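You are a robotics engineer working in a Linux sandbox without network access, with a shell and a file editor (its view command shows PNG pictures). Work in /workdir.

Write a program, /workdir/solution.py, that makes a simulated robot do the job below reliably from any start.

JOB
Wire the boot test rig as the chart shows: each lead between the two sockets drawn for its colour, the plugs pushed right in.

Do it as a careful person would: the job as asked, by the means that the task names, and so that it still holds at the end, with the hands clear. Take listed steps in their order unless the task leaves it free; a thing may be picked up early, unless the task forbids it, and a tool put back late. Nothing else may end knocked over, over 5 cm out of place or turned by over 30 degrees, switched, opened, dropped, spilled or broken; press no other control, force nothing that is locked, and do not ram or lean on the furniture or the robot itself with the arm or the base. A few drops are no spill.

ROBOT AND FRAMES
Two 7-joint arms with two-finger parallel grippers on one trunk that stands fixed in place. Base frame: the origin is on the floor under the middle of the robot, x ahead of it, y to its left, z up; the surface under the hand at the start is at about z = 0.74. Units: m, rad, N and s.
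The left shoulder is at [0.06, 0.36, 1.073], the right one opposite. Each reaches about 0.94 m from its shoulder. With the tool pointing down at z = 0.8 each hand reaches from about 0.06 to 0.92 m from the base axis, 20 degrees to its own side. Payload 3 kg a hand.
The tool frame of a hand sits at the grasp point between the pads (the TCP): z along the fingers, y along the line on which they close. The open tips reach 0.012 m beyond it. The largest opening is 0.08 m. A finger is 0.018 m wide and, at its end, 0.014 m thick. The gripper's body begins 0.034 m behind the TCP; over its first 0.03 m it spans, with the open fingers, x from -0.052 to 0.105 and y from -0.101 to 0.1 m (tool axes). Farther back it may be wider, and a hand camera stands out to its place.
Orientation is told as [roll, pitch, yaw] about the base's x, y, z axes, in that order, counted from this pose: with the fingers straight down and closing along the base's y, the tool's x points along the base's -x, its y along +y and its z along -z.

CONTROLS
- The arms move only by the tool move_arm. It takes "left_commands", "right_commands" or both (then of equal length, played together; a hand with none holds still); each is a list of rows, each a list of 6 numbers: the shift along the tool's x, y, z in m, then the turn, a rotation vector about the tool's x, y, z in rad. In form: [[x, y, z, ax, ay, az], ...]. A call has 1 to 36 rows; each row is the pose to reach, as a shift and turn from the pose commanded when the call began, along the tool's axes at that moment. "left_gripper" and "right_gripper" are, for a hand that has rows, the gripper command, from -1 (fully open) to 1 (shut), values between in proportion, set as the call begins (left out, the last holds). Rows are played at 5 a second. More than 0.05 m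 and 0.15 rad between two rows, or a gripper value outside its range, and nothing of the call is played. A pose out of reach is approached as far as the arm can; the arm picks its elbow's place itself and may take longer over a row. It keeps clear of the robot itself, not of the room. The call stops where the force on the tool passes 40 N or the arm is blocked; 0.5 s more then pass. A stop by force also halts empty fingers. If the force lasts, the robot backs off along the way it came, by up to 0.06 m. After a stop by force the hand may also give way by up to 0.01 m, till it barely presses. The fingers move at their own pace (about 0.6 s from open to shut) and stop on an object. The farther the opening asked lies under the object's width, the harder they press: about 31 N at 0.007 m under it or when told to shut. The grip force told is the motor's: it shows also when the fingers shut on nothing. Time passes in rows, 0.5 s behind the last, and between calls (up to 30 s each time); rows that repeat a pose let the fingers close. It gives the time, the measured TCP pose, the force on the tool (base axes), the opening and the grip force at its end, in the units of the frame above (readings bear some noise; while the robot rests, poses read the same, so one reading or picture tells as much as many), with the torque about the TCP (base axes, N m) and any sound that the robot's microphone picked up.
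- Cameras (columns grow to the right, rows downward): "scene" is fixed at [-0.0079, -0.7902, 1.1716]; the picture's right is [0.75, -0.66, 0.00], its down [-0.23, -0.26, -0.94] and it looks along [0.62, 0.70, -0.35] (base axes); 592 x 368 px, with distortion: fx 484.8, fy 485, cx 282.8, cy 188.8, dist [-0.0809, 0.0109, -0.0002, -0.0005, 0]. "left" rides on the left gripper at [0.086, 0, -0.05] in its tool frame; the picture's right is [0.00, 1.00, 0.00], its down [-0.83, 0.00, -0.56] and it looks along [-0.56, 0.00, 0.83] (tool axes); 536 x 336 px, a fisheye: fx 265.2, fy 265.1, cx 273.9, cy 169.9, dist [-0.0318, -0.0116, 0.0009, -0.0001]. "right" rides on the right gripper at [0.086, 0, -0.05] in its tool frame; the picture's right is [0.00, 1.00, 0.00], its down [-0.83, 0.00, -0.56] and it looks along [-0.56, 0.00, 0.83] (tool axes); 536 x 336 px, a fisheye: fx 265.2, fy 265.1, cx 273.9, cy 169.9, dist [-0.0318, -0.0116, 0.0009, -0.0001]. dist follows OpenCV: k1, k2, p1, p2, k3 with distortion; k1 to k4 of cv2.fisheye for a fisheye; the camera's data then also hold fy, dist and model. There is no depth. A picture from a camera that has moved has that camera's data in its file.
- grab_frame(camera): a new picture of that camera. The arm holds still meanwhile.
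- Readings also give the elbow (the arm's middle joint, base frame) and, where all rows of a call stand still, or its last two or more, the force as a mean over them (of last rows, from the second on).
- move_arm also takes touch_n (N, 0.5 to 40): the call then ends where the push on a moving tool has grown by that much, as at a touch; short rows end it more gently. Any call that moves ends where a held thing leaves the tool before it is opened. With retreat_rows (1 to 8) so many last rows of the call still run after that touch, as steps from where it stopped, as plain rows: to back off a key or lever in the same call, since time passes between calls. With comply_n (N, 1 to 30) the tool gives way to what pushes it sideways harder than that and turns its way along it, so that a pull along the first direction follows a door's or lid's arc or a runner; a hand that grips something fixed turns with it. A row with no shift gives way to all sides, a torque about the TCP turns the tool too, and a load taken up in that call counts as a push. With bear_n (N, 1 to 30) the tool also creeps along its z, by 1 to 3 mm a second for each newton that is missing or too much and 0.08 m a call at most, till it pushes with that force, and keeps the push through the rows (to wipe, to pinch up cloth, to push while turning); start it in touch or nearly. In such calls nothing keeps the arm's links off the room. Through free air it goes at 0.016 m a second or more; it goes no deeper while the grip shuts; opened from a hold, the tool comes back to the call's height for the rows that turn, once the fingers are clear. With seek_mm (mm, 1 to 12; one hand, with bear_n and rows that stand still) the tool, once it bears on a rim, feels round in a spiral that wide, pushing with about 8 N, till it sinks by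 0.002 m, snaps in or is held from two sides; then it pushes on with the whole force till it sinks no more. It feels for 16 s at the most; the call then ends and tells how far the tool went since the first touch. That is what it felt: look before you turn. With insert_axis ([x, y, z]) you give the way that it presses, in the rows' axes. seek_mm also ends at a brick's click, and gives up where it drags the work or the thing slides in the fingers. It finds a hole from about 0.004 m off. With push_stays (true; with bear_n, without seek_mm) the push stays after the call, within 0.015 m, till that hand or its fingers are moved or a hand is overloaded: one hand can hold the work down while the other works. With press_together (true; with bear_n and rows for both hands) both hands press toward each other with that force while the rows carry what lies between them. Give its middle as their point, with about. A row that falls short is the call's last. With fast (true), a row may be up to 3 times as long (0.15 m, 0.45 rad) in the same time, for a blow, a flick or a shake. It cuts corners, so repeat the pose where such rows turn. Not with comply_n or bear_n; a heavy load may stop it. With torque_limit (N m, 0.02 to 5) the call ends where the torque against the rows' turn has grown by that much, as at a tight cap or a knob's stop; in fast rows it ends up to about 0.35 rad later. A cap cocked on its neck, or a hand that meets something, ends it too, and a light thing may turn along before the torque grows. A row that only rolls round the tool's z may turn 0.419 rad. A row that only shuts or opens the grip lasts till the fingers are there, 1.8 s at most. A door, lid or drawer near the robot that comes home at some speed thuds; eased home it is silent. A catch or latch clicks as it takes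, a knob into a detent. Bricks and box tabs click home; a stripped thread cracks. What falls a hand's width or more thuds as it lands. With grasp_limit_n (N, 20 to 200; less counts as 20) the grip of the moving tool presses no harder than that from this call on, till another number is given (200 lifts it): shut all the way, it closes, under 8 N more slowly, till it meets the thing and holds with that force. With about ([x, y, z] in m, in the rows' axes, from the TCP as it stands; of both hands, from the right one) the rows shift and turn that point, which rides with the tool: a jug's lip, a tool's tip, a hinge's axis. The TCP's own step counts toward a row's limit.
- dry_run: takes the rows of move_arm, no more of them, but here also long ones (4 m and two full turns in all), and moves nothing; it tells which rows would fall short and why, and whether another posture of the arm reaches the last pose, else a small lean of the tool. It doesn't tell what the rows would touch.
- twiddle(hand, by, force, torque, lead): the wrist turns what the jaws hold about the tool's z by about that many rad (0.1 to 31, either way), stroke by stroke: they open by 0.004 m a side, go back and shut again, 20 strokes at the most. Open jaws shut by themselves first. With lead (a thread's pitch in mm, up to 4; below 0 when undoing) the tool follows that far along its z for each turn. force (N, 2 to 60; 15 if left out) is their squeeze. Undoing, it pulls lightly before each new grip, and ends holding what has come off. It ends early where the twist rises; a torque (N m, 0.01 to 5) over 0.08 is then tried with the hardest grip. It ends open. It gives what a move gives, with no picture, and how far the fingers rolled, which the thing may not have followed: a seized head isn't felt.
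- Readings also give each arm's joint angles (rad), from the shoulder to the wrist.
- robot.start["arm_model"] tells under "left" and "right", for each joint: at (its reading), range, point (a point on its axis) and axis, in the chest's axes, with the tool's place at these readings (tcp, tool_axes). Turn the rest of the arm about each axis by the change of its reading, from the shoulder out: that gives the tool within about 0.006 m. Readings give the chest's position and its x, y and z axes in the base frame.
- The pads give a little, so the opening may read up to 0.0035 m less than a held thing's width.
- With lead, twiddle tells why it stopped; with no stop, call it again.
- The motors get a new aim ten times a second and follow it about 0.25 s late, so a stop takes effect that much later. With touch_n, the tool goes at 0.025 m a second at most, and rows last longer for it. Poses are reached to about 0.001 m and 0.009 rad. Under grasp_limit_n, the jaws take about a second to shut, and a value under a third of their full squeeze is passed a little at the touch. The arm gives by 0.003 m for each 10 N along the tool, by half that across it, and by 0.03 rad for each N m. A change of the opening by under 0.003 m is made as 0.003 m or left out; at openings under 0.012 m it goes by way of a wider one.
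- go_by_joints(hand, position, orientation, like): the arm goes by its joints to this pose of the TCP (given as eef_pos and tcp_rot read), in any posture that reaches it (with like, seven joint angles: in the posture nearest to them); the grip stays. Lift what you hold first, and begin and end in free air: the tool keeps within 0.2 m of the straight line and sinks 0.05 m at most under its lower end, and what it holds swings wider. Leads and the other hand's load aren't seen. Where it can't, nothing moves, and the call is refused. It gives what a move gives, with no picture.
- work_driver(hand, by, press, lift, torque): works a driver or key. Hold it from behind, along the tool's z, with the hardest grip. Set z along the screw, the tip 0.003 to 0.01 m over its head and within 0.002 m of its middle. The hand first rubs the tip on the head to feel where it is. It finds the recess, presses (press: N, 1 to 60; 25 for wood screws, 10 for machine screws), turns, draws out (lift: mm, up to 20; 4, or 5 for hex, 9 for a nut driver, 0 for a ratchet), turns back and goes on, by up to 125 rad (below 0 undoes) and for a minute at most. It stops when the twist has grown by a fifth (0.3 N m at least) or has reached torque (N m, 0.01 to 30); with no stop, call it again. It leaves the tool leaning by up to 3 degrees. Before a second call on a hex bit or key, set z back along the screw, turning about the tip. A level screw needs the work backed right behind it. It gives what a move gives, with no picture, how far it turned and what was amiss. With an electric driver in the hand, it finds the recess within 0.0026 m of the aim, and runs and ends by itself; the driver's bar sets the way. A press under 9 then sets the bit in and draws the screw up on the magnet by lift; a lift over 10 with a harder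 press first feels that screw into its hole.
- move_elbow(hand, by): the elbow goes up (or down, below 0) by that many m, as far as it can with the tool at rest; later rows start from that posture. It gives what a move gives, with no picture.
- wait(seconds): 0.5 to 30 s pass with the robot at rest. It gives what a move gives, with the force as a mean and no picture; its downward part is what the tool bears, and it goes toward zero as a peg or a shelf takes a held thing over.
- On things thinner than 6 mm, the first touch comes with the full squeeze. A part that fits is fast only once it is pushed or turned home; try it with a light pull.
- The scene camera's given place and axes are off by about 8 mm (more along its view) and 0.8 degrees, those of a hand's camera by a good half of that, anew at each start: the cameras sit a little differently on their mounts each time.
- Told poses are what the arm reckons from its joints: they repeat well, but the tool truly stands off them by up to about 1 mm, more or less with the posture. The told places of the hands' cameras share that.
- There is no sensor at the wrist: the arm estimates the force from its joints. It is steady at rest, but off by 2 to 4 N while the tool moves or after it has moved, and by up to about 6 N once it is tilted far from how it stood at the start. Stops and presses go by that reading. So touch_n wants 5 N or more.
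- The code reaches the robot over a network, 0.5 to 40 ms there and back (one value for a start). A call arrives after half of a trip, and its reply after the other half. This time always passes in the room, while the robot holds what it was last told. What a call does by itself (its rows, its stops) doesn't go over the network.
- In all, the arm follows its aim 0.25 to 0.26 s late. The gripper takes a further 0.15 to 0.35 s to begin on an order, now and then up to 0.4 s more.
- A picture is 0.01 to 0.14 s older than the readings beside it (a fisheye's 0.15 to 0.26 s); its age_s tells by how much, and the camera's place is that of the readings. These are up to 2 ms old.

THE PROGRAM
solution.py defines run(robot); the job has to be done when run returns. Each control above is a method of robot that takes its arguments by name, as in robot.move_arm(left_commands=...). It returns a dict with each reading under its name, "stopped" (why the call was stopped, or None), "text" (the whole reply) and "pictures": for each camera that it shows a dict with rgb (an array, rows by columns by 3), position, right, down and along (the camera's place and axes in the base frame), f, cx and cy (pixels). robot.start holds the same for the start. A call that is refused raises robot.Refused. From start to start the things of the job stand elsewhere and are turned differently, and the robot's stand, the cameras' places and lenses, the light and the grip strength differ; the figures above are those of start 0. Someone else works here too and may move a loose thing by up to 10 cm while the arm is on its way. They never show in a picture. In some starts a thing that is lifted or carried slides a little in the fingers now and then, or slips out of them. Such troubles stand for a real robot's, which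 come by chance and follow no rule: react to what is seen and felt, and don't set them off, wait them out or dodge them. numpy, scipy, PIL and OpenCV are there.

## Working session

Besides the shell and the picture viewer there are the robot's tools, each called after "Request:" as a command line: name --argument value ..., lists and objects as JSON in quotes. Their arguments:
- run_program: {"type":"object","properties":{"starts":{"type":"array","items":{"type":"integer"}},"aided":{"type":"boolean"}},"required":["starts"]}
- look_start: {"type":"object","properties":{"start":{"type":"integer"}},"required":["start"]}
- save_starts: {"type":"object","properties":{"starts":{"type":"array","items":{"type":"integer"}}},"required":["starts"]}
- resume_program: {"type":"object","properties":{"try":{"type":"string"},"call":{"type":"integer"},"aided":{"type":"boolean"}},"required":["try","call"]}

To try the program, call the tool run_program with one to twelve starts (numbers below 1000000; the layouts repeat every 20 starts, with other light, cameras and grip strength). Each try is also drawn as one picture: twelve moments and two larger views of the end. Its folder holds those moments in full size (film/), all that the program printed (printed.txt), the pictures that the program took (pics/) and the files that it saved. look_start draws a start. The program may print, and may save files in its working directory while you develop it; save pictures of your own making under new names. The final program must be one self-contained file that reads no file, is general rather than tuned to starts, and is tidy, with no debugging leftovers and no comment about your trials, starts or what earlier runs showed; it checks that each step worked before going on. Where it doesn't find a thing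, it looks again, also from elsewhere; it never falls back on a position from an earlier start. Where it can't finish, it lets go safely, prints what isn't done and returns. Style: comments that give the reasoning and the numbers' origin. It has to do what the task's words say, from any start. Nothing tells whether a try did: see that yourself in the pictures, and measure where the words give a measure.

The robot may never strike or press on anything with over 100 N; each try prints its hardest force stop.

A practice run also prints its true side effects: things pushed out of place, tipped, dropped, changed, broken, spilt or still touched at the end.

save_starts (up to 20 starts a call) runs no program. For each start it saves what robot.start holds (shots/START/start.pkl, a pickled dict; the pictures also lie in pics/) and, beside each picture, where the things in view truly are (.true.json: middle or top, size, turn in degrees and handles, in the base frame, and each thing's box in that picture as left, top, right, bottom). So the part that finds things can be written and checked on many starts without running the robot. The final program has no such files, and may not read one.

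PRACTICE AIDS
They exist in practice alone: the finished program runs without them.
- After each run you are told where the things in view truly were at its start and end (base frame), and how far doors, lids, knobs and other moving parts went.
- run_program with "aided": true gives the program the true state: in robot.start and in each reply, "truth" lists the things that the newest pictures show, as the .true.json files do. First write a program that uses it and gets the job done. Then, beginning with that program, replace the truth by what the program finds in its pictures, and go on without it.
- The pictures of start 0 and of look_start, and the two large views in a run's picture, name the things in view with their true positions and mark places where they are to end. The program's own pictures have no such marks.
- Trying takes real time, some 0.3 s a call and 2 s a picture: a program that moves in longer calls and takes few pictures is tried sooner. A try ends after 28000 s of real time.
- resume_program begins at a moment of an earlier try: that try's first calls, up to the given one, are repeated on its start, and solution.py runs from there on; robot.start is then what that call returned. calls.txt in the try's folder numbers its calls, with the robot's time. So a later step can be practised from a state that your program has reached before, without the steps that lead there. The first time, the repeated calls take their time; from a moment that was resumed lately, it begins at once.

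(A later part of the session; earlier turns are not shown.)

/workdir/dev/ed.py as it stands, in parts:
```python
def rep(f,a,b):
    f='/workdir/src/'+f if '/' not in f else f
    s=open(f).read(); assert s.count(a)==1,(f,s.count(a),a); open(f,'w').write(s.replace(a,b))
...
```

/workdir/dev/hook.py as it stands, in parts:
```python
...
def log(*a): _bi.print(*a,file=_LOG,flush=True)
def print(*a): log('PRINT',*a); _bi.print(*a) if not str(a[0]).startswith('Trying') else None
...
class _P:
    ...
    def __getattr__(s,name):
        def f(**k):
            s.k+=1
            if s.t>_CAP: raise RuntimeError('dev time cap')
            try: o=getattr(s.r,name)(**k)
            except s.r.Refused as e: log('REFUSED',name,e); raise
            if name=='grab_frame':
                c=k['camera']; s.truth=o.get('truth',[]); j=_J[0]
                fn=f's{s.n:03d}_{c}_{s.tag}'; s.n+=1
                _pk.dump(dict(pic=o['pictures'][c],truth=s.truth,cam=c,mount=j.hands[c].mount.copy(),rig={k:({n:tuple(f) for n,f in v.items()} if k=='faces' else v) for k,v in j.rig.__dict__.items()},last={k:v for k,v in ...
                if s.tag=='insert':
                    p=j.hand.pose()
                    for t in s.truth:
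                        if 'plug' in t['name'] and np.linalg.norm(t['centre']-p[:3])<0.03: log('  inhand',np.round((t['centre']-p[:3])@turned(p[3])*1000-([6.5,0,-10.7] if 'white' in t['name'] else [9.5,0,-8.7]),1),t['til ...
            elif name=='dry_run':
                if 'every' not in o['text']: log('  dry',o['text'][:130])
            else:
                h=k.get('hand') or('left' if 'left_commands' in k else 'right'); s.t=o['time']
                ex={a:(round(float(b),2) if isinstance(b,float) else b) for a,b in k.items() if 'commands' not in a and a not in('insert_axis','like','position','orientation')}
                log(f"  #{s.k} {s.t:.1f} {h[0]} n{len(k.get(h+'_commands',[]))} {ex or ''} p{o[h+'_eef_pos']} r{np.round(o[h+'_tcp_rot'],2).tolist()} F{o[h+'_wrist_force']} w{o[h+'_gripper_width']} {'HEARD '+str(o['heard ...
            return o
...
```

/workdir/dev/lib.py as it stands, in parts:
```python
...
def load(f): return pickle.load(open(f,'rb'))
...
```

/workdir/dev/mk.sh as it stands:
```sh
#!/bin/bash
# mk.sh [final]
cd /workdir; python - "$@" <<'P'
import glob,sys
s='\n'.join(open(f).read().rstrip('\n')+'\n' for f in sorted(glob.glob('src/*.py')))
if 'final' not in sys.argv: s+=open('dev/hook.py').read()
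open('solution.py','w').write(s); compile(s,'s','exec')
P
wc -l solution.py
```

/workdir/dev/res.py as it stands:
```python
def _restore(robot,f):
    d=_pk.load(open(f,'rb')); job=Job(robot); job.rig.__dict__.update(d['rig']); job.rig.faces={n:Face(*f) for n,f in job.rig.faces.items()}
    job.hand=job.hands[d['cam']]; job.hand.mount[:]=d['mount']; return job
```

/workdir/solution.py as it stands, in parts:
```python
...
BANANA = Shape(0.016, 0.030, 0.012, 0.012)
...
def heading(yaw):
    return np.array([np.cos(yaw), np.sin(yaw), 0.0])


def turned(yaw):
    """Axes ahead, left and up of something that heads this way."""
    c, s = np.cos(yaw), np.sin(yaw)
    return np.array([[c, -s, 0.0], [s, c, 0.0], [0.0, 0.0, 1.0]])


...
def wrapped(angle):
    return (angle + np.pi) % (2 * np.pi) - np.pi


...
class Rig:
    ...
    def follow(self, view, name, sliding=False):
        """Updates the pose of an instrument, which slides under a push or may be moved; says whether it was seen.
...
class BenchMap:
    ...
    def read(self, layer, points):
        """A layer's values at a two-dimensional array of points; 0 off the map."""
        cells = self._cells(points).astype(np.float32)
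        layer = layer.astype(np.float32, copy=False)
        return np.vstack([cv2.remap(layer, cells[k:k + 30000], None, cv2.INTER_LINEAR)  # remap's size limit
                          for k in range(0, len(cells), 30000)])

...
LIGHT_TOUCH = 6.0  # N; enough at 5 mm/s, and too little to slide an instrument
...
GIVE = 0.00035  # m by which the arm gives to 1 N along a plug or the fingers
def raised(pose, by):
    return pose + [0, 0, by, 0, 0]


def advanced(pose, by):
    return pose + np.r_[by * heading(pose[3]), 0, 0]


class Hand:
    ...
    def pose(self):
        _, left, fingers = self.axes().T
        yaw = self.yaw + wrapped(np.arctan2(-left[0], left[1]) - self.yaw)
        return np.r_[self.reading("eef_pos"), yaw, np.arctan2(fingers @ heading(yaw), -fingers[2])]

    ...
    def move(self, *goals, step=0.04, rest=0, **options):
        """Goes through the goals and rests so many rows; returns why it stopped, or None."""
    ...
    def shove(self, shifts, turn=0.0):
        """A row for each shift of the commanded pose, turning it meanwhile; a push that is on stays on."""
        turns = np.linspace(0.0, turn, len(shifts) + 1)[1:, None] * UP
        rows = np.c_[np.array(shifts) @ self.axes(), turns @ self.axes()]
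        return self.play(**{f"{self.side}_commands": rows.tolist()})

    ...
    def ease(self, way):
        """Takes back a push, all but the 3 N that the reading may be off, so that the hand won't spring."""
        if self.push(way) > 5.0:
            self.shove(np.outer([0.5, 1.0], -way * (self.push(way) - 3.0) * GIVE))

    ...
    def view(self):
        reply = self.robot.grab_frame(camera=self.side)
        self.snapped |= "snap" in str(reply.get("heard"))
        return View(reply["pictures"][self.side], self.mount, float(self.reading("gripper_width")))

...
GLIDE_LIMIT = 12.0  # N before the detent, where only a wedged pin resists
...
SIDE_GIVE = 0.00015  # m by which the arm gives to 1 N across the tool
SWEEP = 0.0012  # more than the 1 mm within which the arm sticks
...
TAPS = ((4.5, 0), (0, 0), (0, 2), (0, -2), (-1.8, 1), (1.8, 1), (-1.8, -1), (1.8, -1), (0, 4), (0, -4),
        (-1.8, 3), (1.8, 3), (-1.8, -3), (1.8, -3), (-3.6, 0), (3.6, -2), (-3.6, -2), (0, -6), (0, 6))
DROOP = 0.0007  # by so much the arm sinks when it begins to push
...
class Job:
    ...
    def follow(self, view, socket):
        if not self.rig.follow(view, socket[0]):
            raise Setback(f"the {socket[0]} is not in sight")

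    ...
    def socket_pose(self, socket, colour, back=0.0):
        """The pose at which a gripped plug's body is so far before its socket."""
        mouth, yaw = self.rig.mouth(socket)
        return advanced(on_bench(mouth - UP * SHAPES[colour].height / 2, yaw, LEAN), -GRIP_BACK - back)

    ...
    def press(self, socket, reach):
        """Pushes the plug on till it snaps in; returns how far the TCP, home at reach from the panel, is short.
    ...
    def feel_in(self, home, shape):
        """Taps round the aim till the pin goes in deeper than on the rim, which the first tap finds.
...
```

View /workdir/v/a.png

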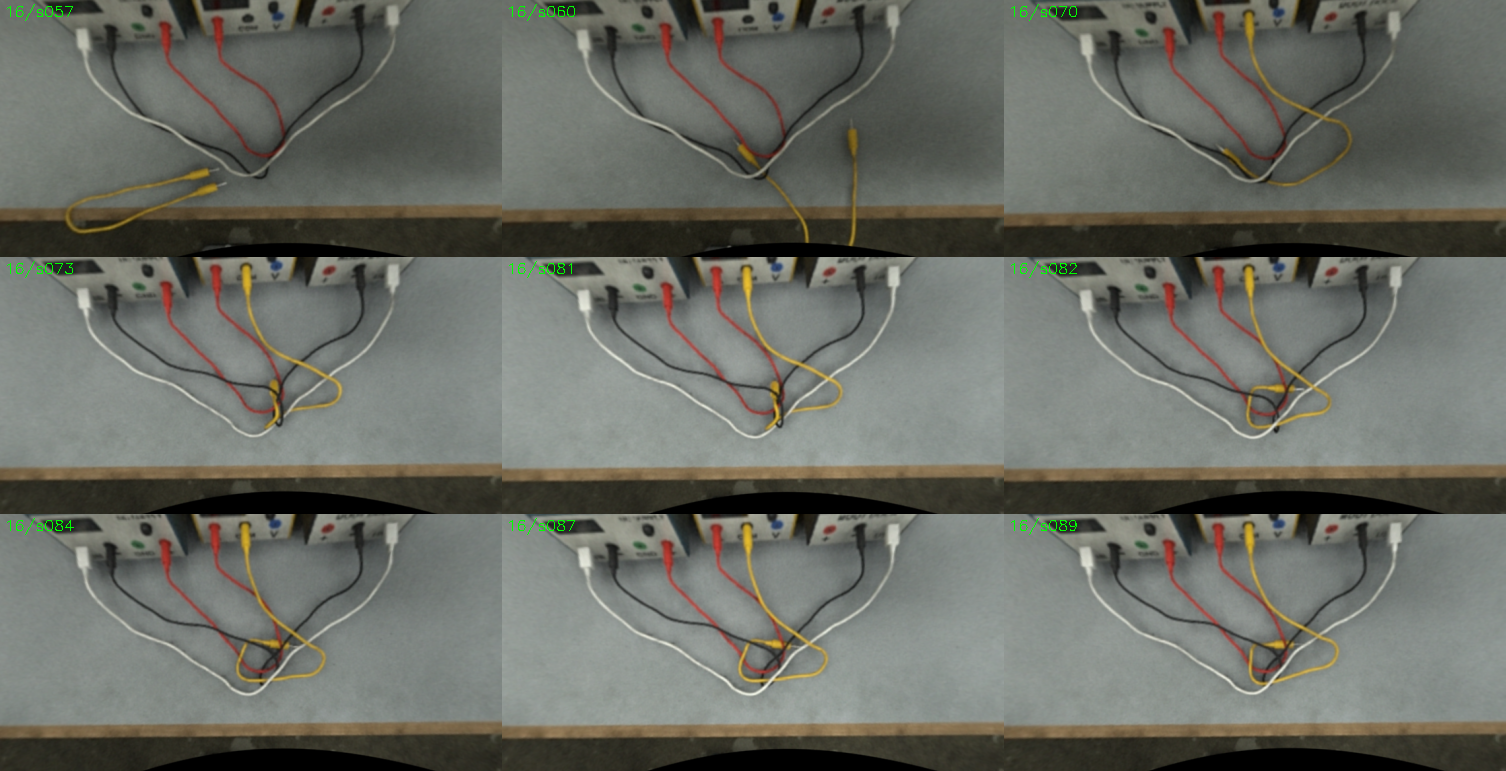

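```bash
cd /workdir && cat dev/res.py dev/ed.py; grep -n "PIC\|^PRESS" runs/019_start10/log.txt | sed -n 18,32p; grep -n -B12 "^PRESS (ammeter A)" runs/019_start16/log.txt | head -14 | cut -c1-60
```

```text
def _restore(robot,f):
    d=_pk.load(open(f,'rb')); job=Job(robot); job.rig.__dict__.update(d['rig']); job.rig.faces={n:Face(*f) for n,f in job.rig.faces.items()}
    job.hand=job.hands[d['cam']]; job.hand.mount[:]=d['mount']; return job
def rep(f,a,b):
    f='/workdir/src/'+f if '/' not in f else f
    s=open(f).read(); assert s.count(a)==1,(f,s.count(a),a); open(f,'w').write(s.replace(a,b))
def between(f,a,b,new):
    f='/workdir/src/'+f if '/' not in f else f
    s=open(f).read(); i=s.index(a); j=s.index(b,i+1) if b else len(s); open(f,'w').write(s[:i]+new+s[j:])
80:  #47 PIC s017_right_close_view
90:  #55 PIC s018_right_insert
94:  #57 PIC s019_right_insert
107:PRESS (supply +) 0.0241
119:  #76 PIC s020_right_gap
126:  #78 PIC s021_right_overview
132:  #80 PIC s022_right_close_view
142:  #88 PIC s023_right_insert
146:  #90 PIC s024_right_insert
159:PRESS (ammeter A) 0.0223
195:  #129 PIC s025_right_overview
201:  #131 PIC s026_right_close_view
210:  #138 PIC s027_right_insert
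214:  #140 PIC s028_right_insert
227:PRESS (ammeter A) 0.0227
239-  follow  ammeter -> True 0.77 dz -0.7 err 0.7 0.4 -0.4d
240-  #159 296.9 r n7  p[0.6696, -0.0611, 0.8113] r[0.0, -0.
241-  #160 PIC s029_right_insert
242-  inhand [ 0.9  0.1 -0.6] 90
243-  follow  ammeter -> True 0.79 dz -0.2 err 0.1 0.0 -0.5d
244-  #161 299.2 r n7 {'touch_n': 10.0} p[0.6846, -0.0604, 0
245-FEEL_IN [0.716, -0.06, 0.783, 0.008, 0.436]
246-  #162 300.4 r n3 {'touch_n': 10.0} p[0.6928, -0.0558, 0
247-  #163 302.9 r n26 {'touch_n': 6.0} p[0.6986, -0.0555, 0
248-  #164 304.2 r n4  p[0.6956, -0.0604, 0.7839] r[0.0, -0.
249-  #165 307.6 r n23 {'touch_n': 6.0} p[0.7069, -0.0609, 0
250-  felt True [ 7.4 -0.6 -0.4]
251:PRESS (ammeter A) 0.0219
--
```

```bash
cd /workdir && python - <<'P'
exec(open('dev/ed.py').read())
rep('/workdir/dev/hook.py',"F{o[h+'_wrist_force']} w{","F{o[h+'_wrist_force']} T{o[h+'_torque']} w{")
P
dev/mk.sh; cat dev/res.py >> solution.py; cat >> solution.py <<'P'
def _run(robot):
    a=robot.start['right_eef_pos'][0]<0.6
    job=_restore(robot,'/workdir/runs/019_start10/s024_right_insert.pkl' if a else '/workdir/runs/019_start16/s029_right_insert.pkl')
    log('T0',robot.start['right_torque'],robot.start['right_wrist_force'])
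    job.press(('ammeter','A'),0.0223 if a else 0.0219)
    print('snapped',job.hand.snapped)
P
```

```text
1669 solution.py
```

Request:
resume_program --try "019_start10" --call 98 --aided true

```text
start 10: the program ran to its end; ended at 202 s after 20 calls; force stops 0; side effects: red test lead b is still touched; rig supply is still touched; picture: runs/020_start10/film.png
truly, at the start (base frame, m): black lead middle [0.486, 0.202, 0.744]; black test plug middle [0.441, 0.037, 0.746], turned -1.0 degrees; black test plug middle [0.489, 0.031, 0.746], turned -5.0 degrees; red lead middle [0.548, -0.302, 0.743]; red test plug middle [0.506, -0.193, 0.746], turned 30.0 degrees; red test plug middle [0.547, -0.169, 0.746], turned 30.0 degrees; yellow lead middle [0.446, 0.061, 0.744]; yellow test plug middle [0.371, -0.045, 0.746], turned -21.0 degrees; yellow test plug middle [0.414, -0.065, 0.746], turned -23.0 degrees; white lead middle [0.322, -0.305, 0.742]; white data plug middle [0.328, -0.137, 0.744], turned -10.0 degrees; white data plug middle [0.375, -0.146, 0.744], turned -10.0 degrees; bench supply middle [0.648, 0.051, 0.787], turned -81.0 degrees; boot dock middle [0.661, -0.3, 0.774], turned -99.0 degrees; ammeter middle [0.679, -0.131, 0.782], turned -94.0 degrees; wiring chart middle [0.872, -0.183, 0.917], turned -91.0 degrees
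truly, at the end (base frame, m): black lead middle [0.486, 0.202, 0.744]; black test plug middle [0.441, 0.037, 0.746], turned -1.0 degrees; black test plug middle [0.489, 0.031, 0.746], turned -4.0 degrees; red lead middle [0.451, -0.056, 0.754]; red test plug middle [0.567, -0.02, 0.774], turned -81.0 degrees; red test plug middle [0.583, -0.083, 0.773], turned -93.0 degrees; yellow lead middle [0.445, 0.061, 0.744]; yellow test plug middle [0.36, -0.039, 0.746], turned -31.0 degrees; yellow test plug middle [0.414, -0.065, 0.746], turned -24.0 degrees; white lead middle [0.322, -0.305, 0.742]; white data plug middle [0.328, -0.137, 0.744], turned -10.0 degrees; white data plug middle [0.375, -0.146, 0.744], turned -10.0 degrees; ammeter middle [0.679, -0.131, 0.782], turned -94.0 degrees; bench supply middle [0.648, 0.051, 0.787], turned -81.0 degrees; boot dock middle [0.661, -0.3, 0.774], turned -99.0 degrees; wiring chart middle [0.872, -0.183, 0.917], turned -91.0 degrees
snapped False
```

Request:
resume_program --try "019_start16" --call 165 --aided true

```text
start 16: the program ran to its end; ended at 321 s after 14 calls; force stops 1, the hardest at 40 N; side effects: red test lead b is still touched; picture: runs/021_start16/film.png
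truly, at the start (base frame, m): black lead middle [0.637, 0.214, 0.743]; black test plug middle [0.567, 0.057, 0.746], turned -16.0 degrees; black test plug middle [0.613, 0.044, 0.746], turned -16.0 degrees; red lead middle [0.603, -0.254, 0.743]; red test plug middle [0.535, -0.142, 0.746], turned 14.0 degrees; red test plug middle [0.581, -0.13, 0.746], turned 14.0 degrees; yellow lead middle [0.454, 0.092, 0.742]; yellow test plug middle [0.47, -0.037, 0.746], turned 18.0 degrees; yellow test plug middle [0.516, -0.022, 0.746], turned 18.0 degrees; white lead middle [0.564, -0.387, 0.742]; white data plug middle [0.509, -0.228, 0.744], turned 11.0 degrees; white data plug middle [0.557, -0.219, 0.744], turned 11.0 degrees; bench supply middle [0.783, 0.066, 0.787], turned -86.0 degrees; ammeter middle [0.817, -0.102, 0.782], turned -90.0 degrees; boot dock middle [0.803, -0.259, 0.774], turned -88.0 degrees
truly, at the end (base frame, m): black lead middle [0.575, -0.1, 0.75]; black test plug middle [0.698, 0.077, 0.774], turned 96.0 degrees; black test plug middle [0.716, -0.26, 0.774], turned 92.0 degrees; red lead middle [0.637, -0.183, 0.753]; red test plug middle [0.5, -0.151, 0.746], turned 26.0 degrees; red test plug middle [0.726, -0.061, 0.774], turned -89.0 degrees; yellow lead middle [0.456, 0.085, 0.743]; yellow test plug middle [0.471, -0.037, 0.746], turned 18.0 degrees; yellow test plug middle [0.507, -0.039, 0.746], turned 14.0 degrees; white lead middle [0.564, -0.387, 0.742]; white data plug middle [0.509, -0.228, 0.744], turned 11.0 degrees; white data plug middle [0.557, -0.219, 0.744], turned 11.0 degrees; ammeter middle [0.818, -0.102, 0.782], turned -90.0 degrees; bench supply middle [0.79, 0.067, 0.787], turned -84.0 degrees; boot dock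 middle [0.806, -0.259, 0.774], turned -88.0 degrees; wiring chart middle [0.999, -0.16, 0.917], turned -90.0 degrees
snapped True
```

```bash
cd /workdir; for d in runs/020_* runs/021_*; do sed -E "s/^  #[0-9]+ [0-9.]+ . n2 //; s/ w0.[0-9]*//" $d/log.txt | cut -c1-120; done
```

```text
T0 [0.26, -0.02, 0.39] [-0.7, -1.5, 2.0]
PRESS (ammeter A) 0.0223
 p[0.569, -0.0816, 0.7803] r[-0.0, -0.5, -0.06] F[-6.0, -2.5, 1.7] T[0.34, 0.05, 0.4]  
 p[0.5695, -0.0817, 0.7804] r[-0.0, -0.5, -0.06] F[-9.3, -3.1, 1.2] T[0.34, 0.12, 0.39]  
 p[0.5695, -0.0822, 0.7804] r[-0.0, -0.5, -0.06] F[-10.3, -1.8, 1.1] T[0.33, 0.15, 0.45]  
 p[0.5702, -0.0823, 0.7804] r[-0.0, -0.5, -0.06] F[-10.6, -0.6, 1.5] T[0.27, 0.09, 0.4]  
 p[0.5712, -0.0825, 0.7804] r[-0.0, -0.5, -0.06] F[-9.8, -0.3, 1.9] T[0.29, 0.14, 0.44]  
 p[0.5716, -0.0826, 0.7806] r[-0.0, -0.5, -0.06] F[-10.0, 0.3, -1.3] T[0.21, 0.1, 0.5]  
 p[0.5724, -0.0828, 0.7811] r[-0.0, -0.5, -0.05] F[-10.6, -1.0, -2.5] T[0.28, -0.12, 0.59]  
 p[0.5724, -0.0828, 0.7811] r[-0.0, -0.51, -0.05] F[-10.2, -1.6, -2.5] T[0.28, -0.28, 1.13]  
 p[0.5724, -0.0828, 0.7811] r[-0.0, -0.51, -0.05] F[-13.4, -1.1, -4.8] T[0.26, -0.3, 1.1]  
 p[0.5724, -0.0828, 0.7811] r[-0.0, -0.51, -0.05] F[-10.7, 0.5, -3.0] T[0.23, -0.35, 1.03]  
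 p[0.5724, -0.0828, 0.7811] r[-0.0, -0.51, -0.05] F[-11.2, -0.3, -0.1] T[0.26, -0.27, 1.1]  
 p[0.5724, -0.0828, 0.7811] r[-0.0, -0.51, -0.05] F[-14.0, -2.6, 2.7] T[0.25, -0.25, 1.06]  
 p[0.5724, -0.0828, 0.7811] r[-0.0, -0.51, -0.05] F[-12.4, -0.2, 6.9] T[0.23, -0.28, 0.98]  
 p[0.5724, -0.0828, 0.7811] r[-0.0, -0.51, -0.05] F[-12.1, 0.3, 4.4] T[0.23, -0.29, 1.01]  
 p[0.5724, -0.0828, 0.7811] r[-0.0, -0.51, -0.05] F[-11.4, 1.6, -0.8] T[0.26, -0.33, 0.98]  
 p[0.5724, -0.0828, 0.7811] r[-0.0, -0.51, -0.05] F[-11.1, 2.0, -3.2] T[0.23, -0.3, 1.02]  
 p[0.5722, -0.0831, 0.782] r[-0.0, -0.51, -0.05] F[-11.8, 2.3, -4.6] T[0.24, -0.28, 1.02]  
 p[0.5722, -0.083, 0.7819] r[-0.0, -0.51, -0.05] F[-11.6, 0.6, -1.1] T[0.26, -0.36, 1.0]  
 p[0.5722, -0.083, 0.7819] r[-0.0, -0.52, -0.06] F[-12.0, 0.0, 1.3] T[0.25, -0.42, 0.95]  
 p[0.5722, -0.083, 0.7818] r[0.0, -0.52, -0.06] F[-5.9, 1.8, 0.6] T[0.34, -0.42, 1.0]  
  press -> 0.0078 
PRINT snapped False
END sim 201.8 calls 20 cpu 0
T0 [-0.07, -0.1, 0.55] [-1.4, -1.0, 1.4]
PRESS (ammeter A) 0.0219
 p[0.7074, -0.0609, 0.7827] r[0.0, -0.44, 0.02] F[-9.2, -4.0, 4.1] T[0.03, -0.23, 0.81]  
 p[0.7077, -0.0611, 0.7827] r[0.0, -0.44, 0.02] F[-10.0, -2.9, 2.6] T[-0.09, -0.06, 0.69]  
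 p[0.7079, -0.0612, 0.7828] r[0.0, -0.44, 0.03] F[-9.0, -1.0, 1.1] T[-0.21, -0.1, 0.77]  
 p[0.7082, -0.0612, 0.783] r[0.0, -0.44, 0.03] F[-12.0, -3.1, -0.1] T[-0.07, -0.22, 1.14]  
 p[0.7081, -0.061, 0.7835] r[0.0, -0.44, 0.02] F[-12.4, -5.2, -1.9] T[0.43, -0.2, 1.47]  
 p[0.7079, -0.0611, 0.7848] r[0.0, -0.43, 0.01] F[-10.5, -2.3, -4.1] T[0.29, -0.14, 1.14]  
 p[0.7083, -0.061, 0.7851] r[0.0, -0.44, 0.01] F[-12.6, -2.0, -2.5] T[0.45, -0.22, 1.04]  
 p[0.7084, -0.0609, 0.785] r[0.01, -0.44, 0.01] F[-14.1, -1.0, 2.2] T[0.07, -0.23, 0.66]  
 p[0.7087, -0.0608, 0.7849] r[0.01, -0.44, 0.01] F[-10.7, -2.3, 1.2] T[0.73, -0.46, 1.4]  
 p[0.7093, -0.0609, 0.7846] r[0.01, -0.45, 0.01] F[-11.6, -1.0, 1.7] T[0.02, -0.22, 0.59]  
 p[0.7107, -0.0606, 0.7843] r[0.02, -0.44, 0.02] F[-22.4, -4.0, 4.8] T[1.04, -0.61, 1.84]  
 p[0.7121, -0.0604, 0.7843] r[0.02, -0.44, 0.02] F[-25.2, -2.4, 4.1] T[0.55, -0.4, 1.39]  
 p[0.7145, -0.0607, 0.7841] r[0.02, -0.44, 0.02] F[-29.5, -1.8, 2.6] T[0.67, -0.63, 1.67]  
 p[0.7159, -0.061, 0.784] r[0.02, -0.44, 0.01] F[-1.1, -0.1, 0.7] T[-0.06, -0.23, 0.26] HEARD snap STOP 2 (right): the f
  press -> -0.0018 
PRINT snapped True
END sim 321.0 calls 14 cpu 0
```

```bash
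cd /workdir && dev/mk.sh; cat dev/res.py >> solution.py; cat >> solution.py <<'P'
def _press(job,socket,reach,var):
    hand, stalls, sweep = job.hand, 0, SWEEP
    def short():
        mouth, yaw = job.rig.mouth(socket)
        return (mouth - hand.pose()[:3]) @ heading(yaw) - reach
    top=0
    for n in range(18):
        before, yaw = short(), job.rig.mouth(socket)[1]
        push, left, up = hand.push(turned(yaw)); top=max(top,push)
        if hand.snapped or before<0.0055: break
        ahead = min(0.003, (GLIDE_LIMIT - push) * GIVE)
        turn=0.0
        if var=='A':
            turn = wrapped(yaw - hand.pose()[3]); turn = np.clip(turn, -0.04, 0.04) if abs(turn) > 0.02 else 0.0
        if var=='C' and stalls: turn=0.03*(1,-1,-1,1)[(stalls-1)%4]
        if stalls and up * np.sign(sweep) > 4.0: sweep = -sweep
        shift = turned(yaw) @ [ahead, -SIDE_GIVE * left - turn * reach, sweep if stalls else -SIDE_GIVE * up]
        if var=='D' and stalls:
            back=-heading(yaw)*push*GIVE
            st=hand.shove([back,back,back+shift,shift/2+back/2,shift],0.0)
        else: st=hand.shove(np.outer([0.5, 1.0], shift), turn)
        if st: break
        stalls = stalls + 1 if (stalls or ahead < 0.001) and short() > before - 0.0005 else 0
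    return n,short(),top
def _run(robot):
    a=robot.start['right_eef_pos'][0]<0.6
    job=_restore(robot,'/workdir/runs/019_start10/s024_right_insert.pkl' if a else '/workdir/runs/019_start16/s029_right_insert.pkl')
    hand=job.hand; so=('ammeter','A'); reach=0.0223 if a else 0.0219
    p0=hand.pose(); m0,y0=job.rig.mouth(so); d=(m0-p0[:3])@heading(y0)
    rel=(p0[:3]+heading(y0)*(d-reach-0.016)-m0)@turned(y0)
    for dy,dl in ((0,0),(0.03,0),(-0.03,0),(0,0.04),(0,-0.04)):
        out=[]
        for var in 'ABCD':
            hand.ease(heading(y0)); hand.move(advanced(hand.pose(),-0.02),step=0.004)
            job.rig.follow(hand.view(),'ammeter',sliding=True)
            m,y=job.rig.mouth(so)
            if np.linalg.norm((m-m0)[:2])<0.003: m,y=m0,y0
            m[2]=m0[2]
            p=np.r_[m+turned(y+dy)@Rotation.from_rotvec([0,-dl,0]).apply(rel),y+dy,p0[4]+dl]
            hand.move(p-np.r_[0.004*heading(y),0,0],step=0.004,rest=1)
            hand.move(p+np.r_[0.0105*heading(y),0,0],step=0.001,touch_n=LIGHT_TOUCH)
            e=(hand.pose()-p)[:3]@heading(y)
            n,s,top=_press(job,so,reach,var) if e>0.0012 else (-1,0,0)
            out.append(f'{var} in{e*1000:.0f} n{n} s{s*1000:.0f} F{top:.0f}')
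            if hand.snapped: print(dy,dl,*out,'snapped'); return
        print(dy,dl,' | '.join(out))
P
```

```text
1669 solution.py
```

Request:
resume_program --try "019_start16" --call 165 --aided true

```text
start 16: the program ran to its end; ended at 447 s after 105 calls; force stops 0; side effects: red test lead b is still touched; picture: runs/022_start16/film.png
truly, at the start (base frame, m): black lead middle [0.637, 0.214, 0.743]; black test plug middle [0.567, 0.057, 0.746], turned -16.0 degrees; black test plug middle [0.613, 0.044, 0.746], turned -16.0 degrees; red lead middle [0.603, -0.254, 0.743]; red test plug middle [0.535, -0.142, 0.746], turned 14.0 degrees; red test plug middle [0.581, -0.13, 0.746], turned 14.0 degrees; yellow lead middle [0.454, 0.092, 0.742]; yellow test plug middle [0.47, -0.037, 0.746], turned 18.0 degrees; yellow test plug middle [0.516, -0.022, 0.746], turned 18.0 degrees; white lead middle [0.564, -0.387, 0.742]; white data plug middle [0.509, -0.228, 0.744], turned 11.0 degrees; white data plug middle [0.557, -0.219, 0.744], turned 11.0 degrees; bench supply middle [0.783, 0.066, 0.787], turned -86.0 degrees; ammeter middle [0.817, -0.102, 0.782], turned -90.0 degrees; boot dock middle [0.803, -0.259, 0.774], turned -88.0 degrees
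truly, at the end (base frame, m): black lead middle [0.574, -0.1, 0.75]; black test plug middle [0.692, 0.078, 0.774], turned 94.0 degrees; black test plug middle [0.716, -0.26, 0.774], turned 92.0 degrees; red lead middle [0.632, -0.185, 0.753]; red test plug middle [0.5, -0.152, 0.746], turned 25.0 degrees; red test plug middle [0.706, -0.065, 0.774], turned -88.0 degrees; yellow lead middle [0.456, 0.085, 0.743]; yellow test plug middle [0.471, -0.037, 0.746], turned 18.0 degrees; yellow test plug middle [0.507, -0.039, 0.746], turned 14.0 degrees; white lead middle [0.564, -0.387, 0.742]; white data plug middle [0.509, -0.228, 0.744], turned 11.0 degrees; white data plug middle [0.557, -0.219, 0.744], turned 10.0 degrees; ammeter middle [0.815, -0.104, 0.782], turned -88.0 degrees; bench supply middle [0.784, 0.066, 0.787], turned -86.0 degrees; boot dock middle [0.806, -0.259, 0.774], turned -88.0 degrees; wiring chart middle [0.999, -0.16, 0.917], turned -90.0 degrees
0 0 A in9 n17 s9 F15 | B in-0 n-1 s0 F0 | C in-1 n-1 s0 F0 | D in-2 n-1 s0 F0
0.03 0 A in-2 n-1 s0 F0 | B in0 n-1 s0 F0 | C in-1 n-1 s0 F0 | D in1 n-1 s0 F0
-0.03 0 A in-1 n-1 s0 F0 | B in1 n-1 s0 F0 | C in-1 n-1 s0 F0 | D in-1 n-1 s0 F0
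0 0.04 A in-1 n-1 s0 F0 | B in1 n-1 s0 F0 | C in1 n-1 s0 F0 | D in-1 n-1 s0 F0
0 -0.04 A in-1 n-1 s0 F0 | B in1 n-1 s0 F0 | C in1 n5 s5 F7 | D in1 n-1 s0 F0
```

Request:
resume_program --try "019_start10" --call 98 --aided true

```text
start 10: the program ran to its end; ended at 353 s after 127 calls; force stops 0; side effects: red test lead b is still touched; picture: runs/023_start10/film.png
truly, at the start (base frame, m): black lead middle [0.486, 0.202, 0.744]; black test plug middle [0.441, 0.037, 0.746], turned -1.0 degrees; black test plug middle [0.489, 0.031, 0.746], turned -5.0 degrees; red lead middle [0.548, -0.302, 0.743]; red test plug middle [0.506, -0.193, 0.746], turned 30.0 degrees; red test plug middle [0.547, -0.169, 0.746], turned 30.0 degrees; yellow lead middle [0.446, 0.061, 0.744]; yellow test plug middle [0.371, -0.045, 0.746], turned -21.0 degrees; yellow test plug middle [0.414, -0.065, 0.746], turned -23.0 degrees; white lead middle [0.322, -0.305, 0.742]; white data plug middle [0.328, -0.137, 0.744], turned -10.0 degrees; white data plug middle [0.375, -0.146, 0.744], turned -10.0 degrees; bench supply middle [0.648, 0.051, 0.787], turned -81.0 degrees; boot dock middle [0.661, -0.3, 0.774], turned -99.0 degrees; ammeter middle [0.679, -0.131, 0.782], turned -94.0 degrees; wiring chart middle [0.872, -0.183, 0.917], turned -91.0 degrees
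truly, at the end (base frame, m): black lead middle [0.486, 0.202, 0.743]; black test plug middle [0.441, 0.037, 0.746], turned -2.0 degrees; black test plug middle [0.489, 0.031, 0.746], turned -4.0 degrees; red lead middle [0.447, -0.042, 0.754]; red test plug middle [0.567, -0.019, 0.774], turned -81.0 degrees; red test plug middle [0.574, -0.083, 0.771], turned -94.0 degrees; yellow lead middle [0.448, 0.068, 0.743]; yellow test plug middle [0.335, -0.021, 0.746], turned -42.0 degrees; yellow test plug middle [0.427, -0.056, 0.747], turned -21.0 degrees; white lead middle [0.322, -0.305, 0.742]; white data plug middle [0.328, -0.137, 0.744], turned -10.0 degrees; white data plug middle [0.375, -0.146, 0.744], turned -10.0 degrees; ammeter middle [0.679, -0.132, 0.782], turned -93.0 degrees; bench supply middle [0.648, 0.051, 0.787], turned -81.0 degrees; boot dock middle [0.661, -0.3, 0.774], turned -99.0 degrees; wiring chart middle [0.872, -0.183, 0.917], turned -91.0 degrees
0 0 A in5 n17 s7 F14 | B in-1 n-1 s0 F0 | C in-1 n-1 s0 F0 | D in-1 n-1 s0 F0
0.03 0 A in5 n8 s5 F11 | B in-1 n-1 s0 F0 | C in-1 n-1 s0 F0 | D in-1 n-1 s0 F0
-0.03 0 A in-1 n-1 s0 F0 | B in-1 n-1 s0 F0 | C in-1 n-1 s0 F0 | D in-1 n-1 s0 F0
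0 0.04 A in0 n-1 s0 F0 | B in1 n-1 s0 F0 | C in1 n-1 s0 F0 | D in3 n17 s7 F13
0 -0.04 A in-1 n-1 s0 F0 | B in-1 n-1 s0 F0 | C in-1 n-1 s0 F0 | D in-1 n-1 s0 F0
```

```bash
cd /workdir && python - <<'P'
s=open('solution.py').read(); i=s.rindex('    p0=hand.pose(); m0')
s=s[:i]+'''    import sys; G=globals(); G['TAPS']=TAPS[:8]
    def out_():
        y=job.rig.mouth(so)[1]; hand.ease(heading(y))
        for k in range(8):
            if not hand.move(advanced(hand.pose(),-0.02),step=0.002,touch_n=6): break
    for dy,dl in ((0,0),(0.025,0),(-0.025,0),(0,0.03),(0,-0.03)):
        out=[]
        for var in 'ABCD':
            out_()
            job.rig.follow(hand.view(),'ammeter',sliding=True)
            home=raised(job.socket_pose(so,'red'),DROOP+(0.0015 if a else 0)); m,y=job.rig.mouth(so); tip=m+0.016*heading(y)
            home=np.r_[tip+turned(y+dy)@Rotation.from_rotvec([0,-dl,0]).apply((home[:3]-tip)@turned(y)),y+dy,home[4]+dl]
            home[:3]+=0.016*(heading(y+dy)-heading(y))
            r=job.feel_in(home,BANANA)
            e=(hand.pose()-home)[:3]@heading(y)+0.016
            n,s,top=_press(job,so,(m-home[:3])@heading(y)+r,var) if r is not None else (-1,0,0)
            out.append(f'{var} in{e*1000:.0f} n{n} s{s*1000:.0f} F{top:.0f}')
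            if hand.snapped: print(dy,dl,*out,'snapped'); return
        print(dy,dl,' | '.join(out))
'''
open('solution.py','w').write(s)
P
```

```text
(no output)
```

Request:
resume_program --try "019_start16" --call 165

```text
start 16: the program ran to its end; ended at 346 s after 35 calls; force stops 0; side effects: red test lead b is still touched; picture: runs/024_start16/film.png
truly, at the start (base frame, m): black lead middle [0.637, 0.214, 0.743]; black test plug middle [0.567, 0.057, 0.746], turned -16.0 degrees; black test plug middle [0.613, 0.044, 0.746], turned -16.0 degrees; red lead middle [0.603, -0.254, 0.743]; red test plug middle [0.535, -0.142, 0.746], turned 14.0 degrees; red test plug middle [0.581, -0.13, 0.746], turned 14.0 degrees; yellow lead middle [0.454, 0.092, 0.742]; yellow test plug middle [0.47, -0.037, 0.746], turned 18.0 degrees; yellow test plug middle [0.516, -0.022, 0.746], turned 18.0 degrees; white lead middle [0.564, -0.387, 0.742]; white data plug middle [0.509, -0.228, 0.744], turned 11.0 degrees; white data plug middle [0.557, -0.219, 0.744], turned 11.0 degrees; bench supply middle [0.783, 0.066, 0.787], turned -86.0 degrees; ammeter middle [0.817, -0.102, 0.782], turned -90.0 degrees; boot dock middle [0.803, -0.259, 0.774], turned -88.0 degrees
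truly, at the end (base frame, m): black lead middle [0.574, -0.101, 0.75]; black test plug middle [0.693, 0.078, 0.774], turned 95.0 degrees; black test plug middle [0.716, -0.26, 0.774], turned 92.0 degrees; red lead middle [0.633, -0.184, 0.753]; red test plug middle [0.5, -0.152, 0.746], turned 25.0 degrees; red test plug middle [0.714, -0.064, 0.775], turned -90.0 degrees; yellow lead middle [0.456, 0.085, 0.743]; yellow test plug middle [0.471, -0.037, 0.746], turned 18.0 degrees; yellow test plug middle [0.507, -0.039, 0.746], turned 14.0 degrees; white lead middle [0.564, -0.387, 0.742]; white data plug middle [0.509, -0.228, 0.744], turned 11.0 degrees; white data plug middle [0.557, -0.219, 0.744], turned 11.0 degrees; ammeter middle [0.812, -0.104, 0.782], turned -88.0 degrees; bench supply middle [0.785, 0.066, 0.787], turned -85.0 degrees; boot dock middle [0.806, -0.259, 0.774], turned -88.0 degrees; wiring chart middle [0.999, -0.16, 0.917], turned -90.0 degrees
se now lies on the row's line, as far along as the tool got
```

Request:
resume_program --try "019_start10" --call 98 --aided true

```text
start 10: the program ran to its end; ended at 560 s after 253 calls; force stops 0; side effects: red test lead b is still touched; picture: runs/025_start10/film.png
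truly, at the start (base frame, m): black lead middle [0.486, 0.202, 0.744]; black test plug middle [0.441, 0.037, 0.746], turned -1.0 degrees; black test plug middle [0.489, 0.031, 0.746], turned -5.0 degrees; red lead middle [0.548, -0.302, 0.743]; red test plug middle [0.506, -0.193, 0.746], turned 30.0 degrees; red test plug middle [0.547, -0.169, 0.746], turned 30.0 degrees; yellow lead middle [0.446, 0.061, 0.744]; yellow test plug middle [0.371, -0.045, 0.746], turned -21.0 degrees; yellow test plug middle [0.414, -0.065, 0.746], turned -23.0 degrees; white lead middle [0.322, -0.305, 0.742]; white data plug middle [0.328, -0.137, 0.744], turned -10.0 degrees; white data plug middle [0.375, -0.146, 0.744], turned -10.0 degrees; bench supply middle [0.648, 0.051, 0.787], turned -81.0 degrees; boot dock middle [0.661, -0.3, 0.774], turned -99.0 degrees; ammeter middle [0.679, -0.131, 0.782], turned -94.0 degrees; wiring chart middle [0.872, -0.183, 0.917], turned -91.0 degrees
truly, at the end (base frame, m): black lead middle [0.486, 0.202, 0.744]; black test plug middle [0.441, 0.037, 0.746], turned -2.0 degrees; black test plug middle [0.489, 0.031, 0.746], turned -4.0 degrees; red lead middle [0.451, -0.023, 0.759]; red test plug middle [0.568, -0.02, 0.774], turned -81.0 degrees; red test plug middle [0.571, -0.084, 0.777], turned -93.0 degrees; yellow lead middle [0.44, 0.065, 0.743]; yellow test plug middle [0.333, -0.021, 0.746], turned -39.0 degrees; yellow test plug middle [0.394, -0.052, 0.746], turned -39.0 degrees; white lead middle [0.322, -0.305, 0.742]; white data plug middle [0.328, -0.137, 0.744], turned -10.0 degrees; white data plug middle [0.375, -0.146, 0.744], turned -10.0 degrees; ammeter middle [0.677, -0.134, 0.782], turned -93.0 degrees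; bench supply middle [0.649, 0.05, 0.787], turned -81.0 degrees; boot dock middle [0.661, -0.3, 0.774], turned -99.0 degrees; wiring chart middle [0.872, -0.183, 0.917], turned -91.0 degrees
0 0 A in2 n17 s10 F13 | B in-0 n-1 s0 F0 | C in-1 n-1 s0 F0 | D in-1 n-1 s0 F0
0.025 0 A in-1 n-1 s0 F0 | B in-1 n-1 s0 F0 | C in0 n-1 s0 F0 | D in-0 n-1 s0 F0
-0.025 0 A in3 n17 s10 F14 | B in-2 n-1 s0 F0 | C in-2 n-1 s0 F0 | D in4 n17 s11 F15
se now lies on the row's line, as far along as the tool got
```

```bash
cd /workdir && sed -E "s/^  #[0-9]+ [0-9.]+ . //; s/ w0.[0-9]*//; s/\{'touch_n': ([0-9]+)(.0)?\}/t\1/; s/ \(right.*//" runs/024_start16/log.txt | cut -c1-130 | head -42;  sed -E "s/^  #[0-9]+ [0-9.]+ . //; s/ w0.[0-9]*//; s/\{'touch_n': ([0-9]+)(.0)?\}/t\1/; s/ \(right.*//" runs/025_start10/log.txt | cut -c1-130 | sed -n '1,4p;12,42p'; python - <<'P'
import glob,pickle,numpy as np
for f in sorted(glob.glob('/workdir/runs/025_start10/s*.pkl')):
    d=pickle.load(open(f,'rb')); p=np.array(d['last']['right_eef_pos'])
    print([(np.round((t['centre']-p)*1000,1).tolist(),t['tilt'],t['yaw']) for t in d['truth'] if 'plug' in t['name'] and np.linalg.norm(t['centre']-p)<0.03],np.round(d['last']['right_tcp_rot'],2))
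P
```

```text
n10 t6 p[0.687, -0.061, 0.783] r[0.0, -0.44, 0.0] F[1.3, 0.1, 1.7] T[0.03, 0.12, 0.16]  
  #2 PIC s000_right_
  follow  ammeter -> True 0.78 dz -0.2
FEEL_IN [0.716, -0.061, 0.783, -0.0, 0.436]
n3 t10 p[0.6933, -0.0556, 0.7831] r[0.0, -0.44, -0.0] F[-0.2, -1.2, 1.8] T[-0.01, -0.04, 0.34]  
n27 t6 p[0.6986, -0.056, 0.7828] r[0.0, -0.44, -0.0] F[-1.7, -1.4, 2.4] T[0.1, -0.11, 0.23]  STOP 10
n4  p[0.6956, -0.0605, 0.7837] r[-0.0, -0.44, 0.0] F[-0.3, 1.0, 0.6] T[0.0, 0.02, 0.17]  
n24 t6 p[0.7042, -0.0603, 0.7829] r[-0.0, -0.44, 0.0] F[-1.4, -0.9, 0.6] T[-0.04, -0.21, 0.25]  STOP 11
  felt True [ 3.8  0.4 -0.3]
n2  p[0.7054, -0.0603, 0.7827] r[-0.0, -0.43, 0.0] F[-4.4, 0.1, -0.5] T[-0.1, -0.09, 0.22]  
n2  p[0.707, -0.0609, 0.7828] r[-0.0, -0.44, 0.02] F[-8.6, -2.2, 2.4] T[-0.05, -0.08, 0.67]  
n2  p[0.7073, -0.061, 0.7828] r[-0.0, -0.44, 0.02] F[-10.8, -2.1, 2.1] T[-0.09, -0.21, 0.79]  
n2  p[0.7074, -0.0609, 0.7825] r[0.0, -0.44, 0.02] F[-13.4, -5.0, 1.5] T[0.32, -0.43, 1.57]  
n2  p[0.7072, -0.061, 0.7828] r[-0.0, -0.44, 0.02] F[-9.9, -1.6, -2.7] T[-0.2, -0.2, 1.06]  
n2  p[0.7071, -0.0611, 0.783] r[-0.0, -0.44, 0.02] F[-10.7, -1.0, -3.8] T[-0.17, -0.14, 1.13]  
n2  p[0.7071, -0.0612, 0.7831] r[-0.0, -0.43, 0.02] F[-13.1, -0.7, -5.3] T[0.0, -0.25, 1.51]  
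n2  p[0.7067, -0.0608, 0.7839] r[0.0, -0.44, 0.0] F[-10.1, -3.3, -4.1] T[0.27, -0.23, 1.48]  
n2  p[0.707, -0.0607, 0.7839] r[0.0, -0.44, -0.0] F[-12.6, -3.6, -0.8] T[0.56, -0.27, 1.7]  
n2  p[0.7075, -0.0606, 0.784] r[0.0, -0.45, -0.0] F[-13.2, -3.4, 2.7] T[0.65, -0.4, 1.63]  
n2  p[0.7077, -0.0606, 0.7839] r[0.01, -0.45, -0.01] F[-11.9, -2.1, 3.6] T[0.69, -0.42, 1.64]  
n2  p[0.7077, -0.0606, 0.7838] r[0.01, -0.45, -0.01] F[-11.9, -1.8, 5.8] T[0.42, -0.29, 1.24]  
n2  p[0.7077, -0.0606, 0.7838] r[0.01, -0.45, -0.01] F[-11.4, -2.1, 3.7] T[0.63, -0.38, 1.56]  
n2  p[0.7077, -0.0607, 0.7839] r[0.0, -0.45, -0.0] F[-11.0, -1.8, 2.0] T[0.59, -0.31, 1.55]  
n2  p[0.7078, -0.0608, 0.7841] r[0.0, -0.44, -0.0] F[-13.1, -1.1, 0.5] T[0.76, -0.35, 1.73]  
n2  p[0.7077, -0.0611, 0.7845] r[0.0, -0.44, -0.0] F[-9.7, -0.6, -1.4] T[0.23, -0.08, 1.05]  
n2  p[0.7078, -0.0614, 0.7847] r[0.0, -0.44, -0.01] F[-10.6, 1.4, -3.0] T[0.2, -0.23, 1.17]  
n2  p[0.7078, -0.0614, 0.7848] r[0.0, -0.44, -0.01] F[-11.6, -0.1, -4.8] T[0.32, -0.21, 1.31]  
n2  p[0.7077, -0.0615, 0.785] r[-0.0, -0.44, -0.01] F[-4.8, 1.1, -5.5] T[0.26, 0.0, 1.11]  
n11 t6 p[0.7064, -0.0633, 0.7846] r[0.0, -0.44, -0.02] F[-2.3, -2.2, -0.9] T[0.26, 0.09, 0.38]  STOP 4
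n11 t6 p[0.7059, -0.0635, 0.7846] r[0.0, -0.44, -0.01] F[-2.9, -1.5, 0.8] T[0.17, 0.08, 0.28]  STOP 3
n11 t6 p[0.7059, -0.0635, 0.7846] r[-0.0, -0.44, -0.01] F[-0.5, 0.1, -1.4] T[0.08, 0.21, 0.38]  STOP 3
n11 t6 p[0.7059, -0.0635, 0.7846] r[0.0, -0.44, -0.01] F[-0.1, 0.0, -1.4] T[0.09, 0.13, 0.4]  STOP 2
n10 t6 p[0.7059, -0.0635, 0.7846] r[0.0, -0.44, -0.01] F[0.3, 0.1, -1.9] T[0.08, 0.16, 0.38]  STOP 2
n10 t6 p[0.7059, -0.0635, 0.7846] r[0.0, -0.44, -0.01] F[0.6, 0.1, -2.0] T[0.06, 0.16, 0.39]  STOP 2
n10 t6 p[0.7059, -0.0636, 0.7846] r[0.0, -0.44, -0.01] F[-0.4, 0.1, -1.5] T[0.06, 0.13, 0.36]  STOP 2
n10 t6 p[0.7059, -0.0636, 0.7846] r[0.0, -0.44, -0.01] F[0.5, 0.1, -1.7] T[0.08, 0.17, 0.39]  STOP 2
  #34 PIC s001_right_
  follow  ammeter -> True 0.79 dz -0.3
FEEL_IN [0.713, -0.064, 0.783, 0.022, 0.436]
n5 t10 p[0.7036, -0.0634, 0.7845] r[-0.0, -0.44, -0.01] F[-3.2, -1.0, 1.2] T[0.04, 0.36, 0.16]  STOP 3
Traceback (most recent call last):
  File "solution.py", line 1667, in run
n10 t6 p[0.5483, -0.0806, 0.7798] r[-0.0, -0.51, -0.06] F[-1.4, -2.0, 1.5] T[0.28, 0.01, 0.24]  
  #2 PIC s000_right_
  follow  ammeter -> True 0.76 dz -2.2 err -1.1 0.9 0.2d
FEEL_IN [0.582, -0.083, 0.783, -0.073, 0.436]
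n2  p[0.5687, -0.082, 0.7828] r[-0.0, -0.44, -0.06] F[-12.0, -0.7, 0.2] T[0.07, -0.32, 0.57]  
n2  p[0.5687, -0.0821, 0.7829] r[-0.0, -0.44, -0.06] F[-12.1, -0.5, -1.8] T[-0.02, -0.34, 0.67]  
n2  p[0.5687, -0.0823, 0.7833] r[-0.01, -0.44, -0.05] F[-7.7, 1.4, -5.9] T[-0.11, -0.25, 0.65]  
n2  p[0.5691, -0.0823, 0.7831] r[-0.01, -0.44, -0.05] F[-13.6, -2.1, -1.5] T[-0.05, -0.44, 0.65]  
n2  p[0.5691, -0.0822, 0.783] r[-0.01, -0.44, -0.05] F[-13.2, -1.5, 0.8] T[0.03, -0.5, 0.71]  
n2  p[0.5691, -0.0822, 0.7829] r[-0.0, -0.45, -0.06] F[-10.6, -0.3, 3.5] T[0.03, -0.47, 0.61]  
n2  p[0.5695, -0.0824, 0.7826] r[0.0, -0.45, -0.06] F[-11.1, 0.8, 6.2] T[0.12, -0.38, 0.55]  
n2  p[0.5695, -0.0825, 0.7827] r[-0.0, -0.44, -0.06] F[-10.6, 1.1, 3.6] T[0.14, -0.34, 0.6]  
n2  p[0.5696, -0.0825, 0.7828] r[-0.0, -0.44, -0.05] F[-13.0, -0.5, 2.0] T[0.12, -0.33, 0.65]  
n2  p[0.5696, -0.0826, 0.7829] r[-0.0, -0.44, -0.05] F[-12.6, -0.1, -0.3] T[0.11, -0.37, 0.72]  
n2  p[0.5695, -0.0828, 0.7833] r[-0.01, -0.44, -0.05] F[-9.1, 2.6, -3.4] T[-0.03, -0.28, 0.63]  
n2  p[0.5694, -0.0825, 0.7849] r[-0.0, -0.44, -0.06] F[-12.7, -0.9, -3.4] T[0.16, -0.37, 1.22]  
n2  p[0.5694, -0.0828, 0.7865] r[-0.0, -0.44, -0.06] F[-10.5, 0.4, -3.9] T[0.04, -0.12, 1.12]  
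n2  p[0.5698, -0.0828, 0.7876] r[-0.0, -0.44, -0.06] F[-13.1, -1.3, -4.1] T[0.13, -0.17, 1.25]  
n2  p[0.5698, -0.0828, 0.7875] r[-0.0, -0.44, -0.06] F[-10.7, 0.6, -2.9] T[0.06, -0.15, 1.13]  
n2  p[0.5697, -0.0827, 0.7873] r[-0.0, -0.45, -0.07] F[-11.6, -0.2, 1.4] T[0.1, -0.24, 1.01]  
n2  p[0.5695, -0.0827, 0.7873] r[-0.0, -0.45, -0.07] F[-6.4, 1.5, 1.7] T[0.06, -0.3, 0.89]  
n11 t6 p[0.5677, -0.0828, 0.7877] r[-0.0, -0.44, -0.08] F[-1.7, 4.0, -1.8] T[-0.1, 0.0, 0.33]  STOP 4
n10 t6 p[0.5485, -0.0827, 0.7869] r[-0.01, -0.44, -0.09] F[0.6, -1.8, 1.1] T[0.3, 0.1, 0.18]  
  #28 PIC s001_right_
  follow  ammeter -> True 0.77 dz -1.8 err -0.4 0.1 -0.9d
FEEL_IN [0.58, -0.083, 0.783, -0.054, 0.436]
n4 t10 p[0.5568, -0.0773, 0.783] r[0.01, -0.44, -0.05] F[0.4, -1.5, 0.7] T[0.13, 0.02, 0.18]  
n27 t6 p[0.5642, -0.0776, 0.7829] r[0.01, -0.44, -0.05] F[0.8, -0.5, 0.4] T[0.11, 0.13, 0.39]  STOP 12
n4  p[0.5606, -0.0833, 0.7834] r[-0.0, -0.43, -0.05] F[-0.3, -1.3, 0.5] T[0.12, -0.08, 0.21]  
n23 t6 p[0.5636, -0.0827, 0.7832] r[-0.0, -0.44, -0.06] F[-0.9, -2.2, 0.8] T[0.25, -0.11, 0.21]  STOP 6
n3  p[0.5607, -0.0825, 0.785] r[0.0, -0.43, -0.06] F[-1.6, -0.2, 1.3] T[0.09, -0.13, 0.11]  
n23 t6 p[0.5636, -0.0823, 0.7853] r[0.0, -0.43, -0.06] F[0.1, -1.1, 0.2] T[-0.05, 0.05, 0.14]  STOP 7
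n4  p[0.5612, -0.0823, 0.7815] r[-0.0, -0.44, -0.05] F[-0.4, 0.5, 0.3] T[0.04, -0.07, 0.12]  
n22 t6 p[0.5637, -0.0827, 0.7805] r[-0.0, -0.44, -0.05] F[-2.1, -0.3, 0.4] T[0.13, -0.14, 0.19]  STOP 7
n3  p[0.5607, -0.0848, 0.785] r[0.0, -0.43, -0.06] F[0.0, -0.9, 0.2] T[0.13, -0.06, 0.23]  
[([10.7, -1.4, -7.8], 95, -93.0)] [-0.   -0.51 -0.06]
[([10.5, -1.3, -10.9], 84, -95.0)] [-0.01 -0.44 -0.09]
[([10.5, -0.1, -10.8], 84, -94.0)] [-0.   -0.44 -0.06]
[([9.8, -0.3, -10.7], 84, -94.0)] [ 0.   -0.44 -0.07]
[([10.1, -0.3, -10.8], 84, -95.0)] [ 0.   -0.44 -0.08]
[([10.7, -0.3, -10.4], 85, -93.0)] [-0.   -0.44 -0.04]
[([10.6, 0.1, -10.8], 85, -92.0)] [ 0.   -0.44 -0.04]
[([10.6, -0.6, -10.6], 85, -92.0)] [ 0.   -0.43 -0.04]
[([10.0, 0.1, -11.0], 85, -92.0)] [ 0.   -0.43 -0.03]
[([9.9, -0.9, -10.2], 86, -94.0)] [-0.   -0.44 -0.08]
[([9.9, -0.9, -10.5], 86, -96.0)] [-0.   -0.44 -0.09]
[([9.9, -1.0, -10.5], 88, -95.0)] [ 0.   -0.44 -0.08]
[([10.3, -1.1, -10.9], 85, -95.0)] [ 0.   -0.44 -0.08]
```

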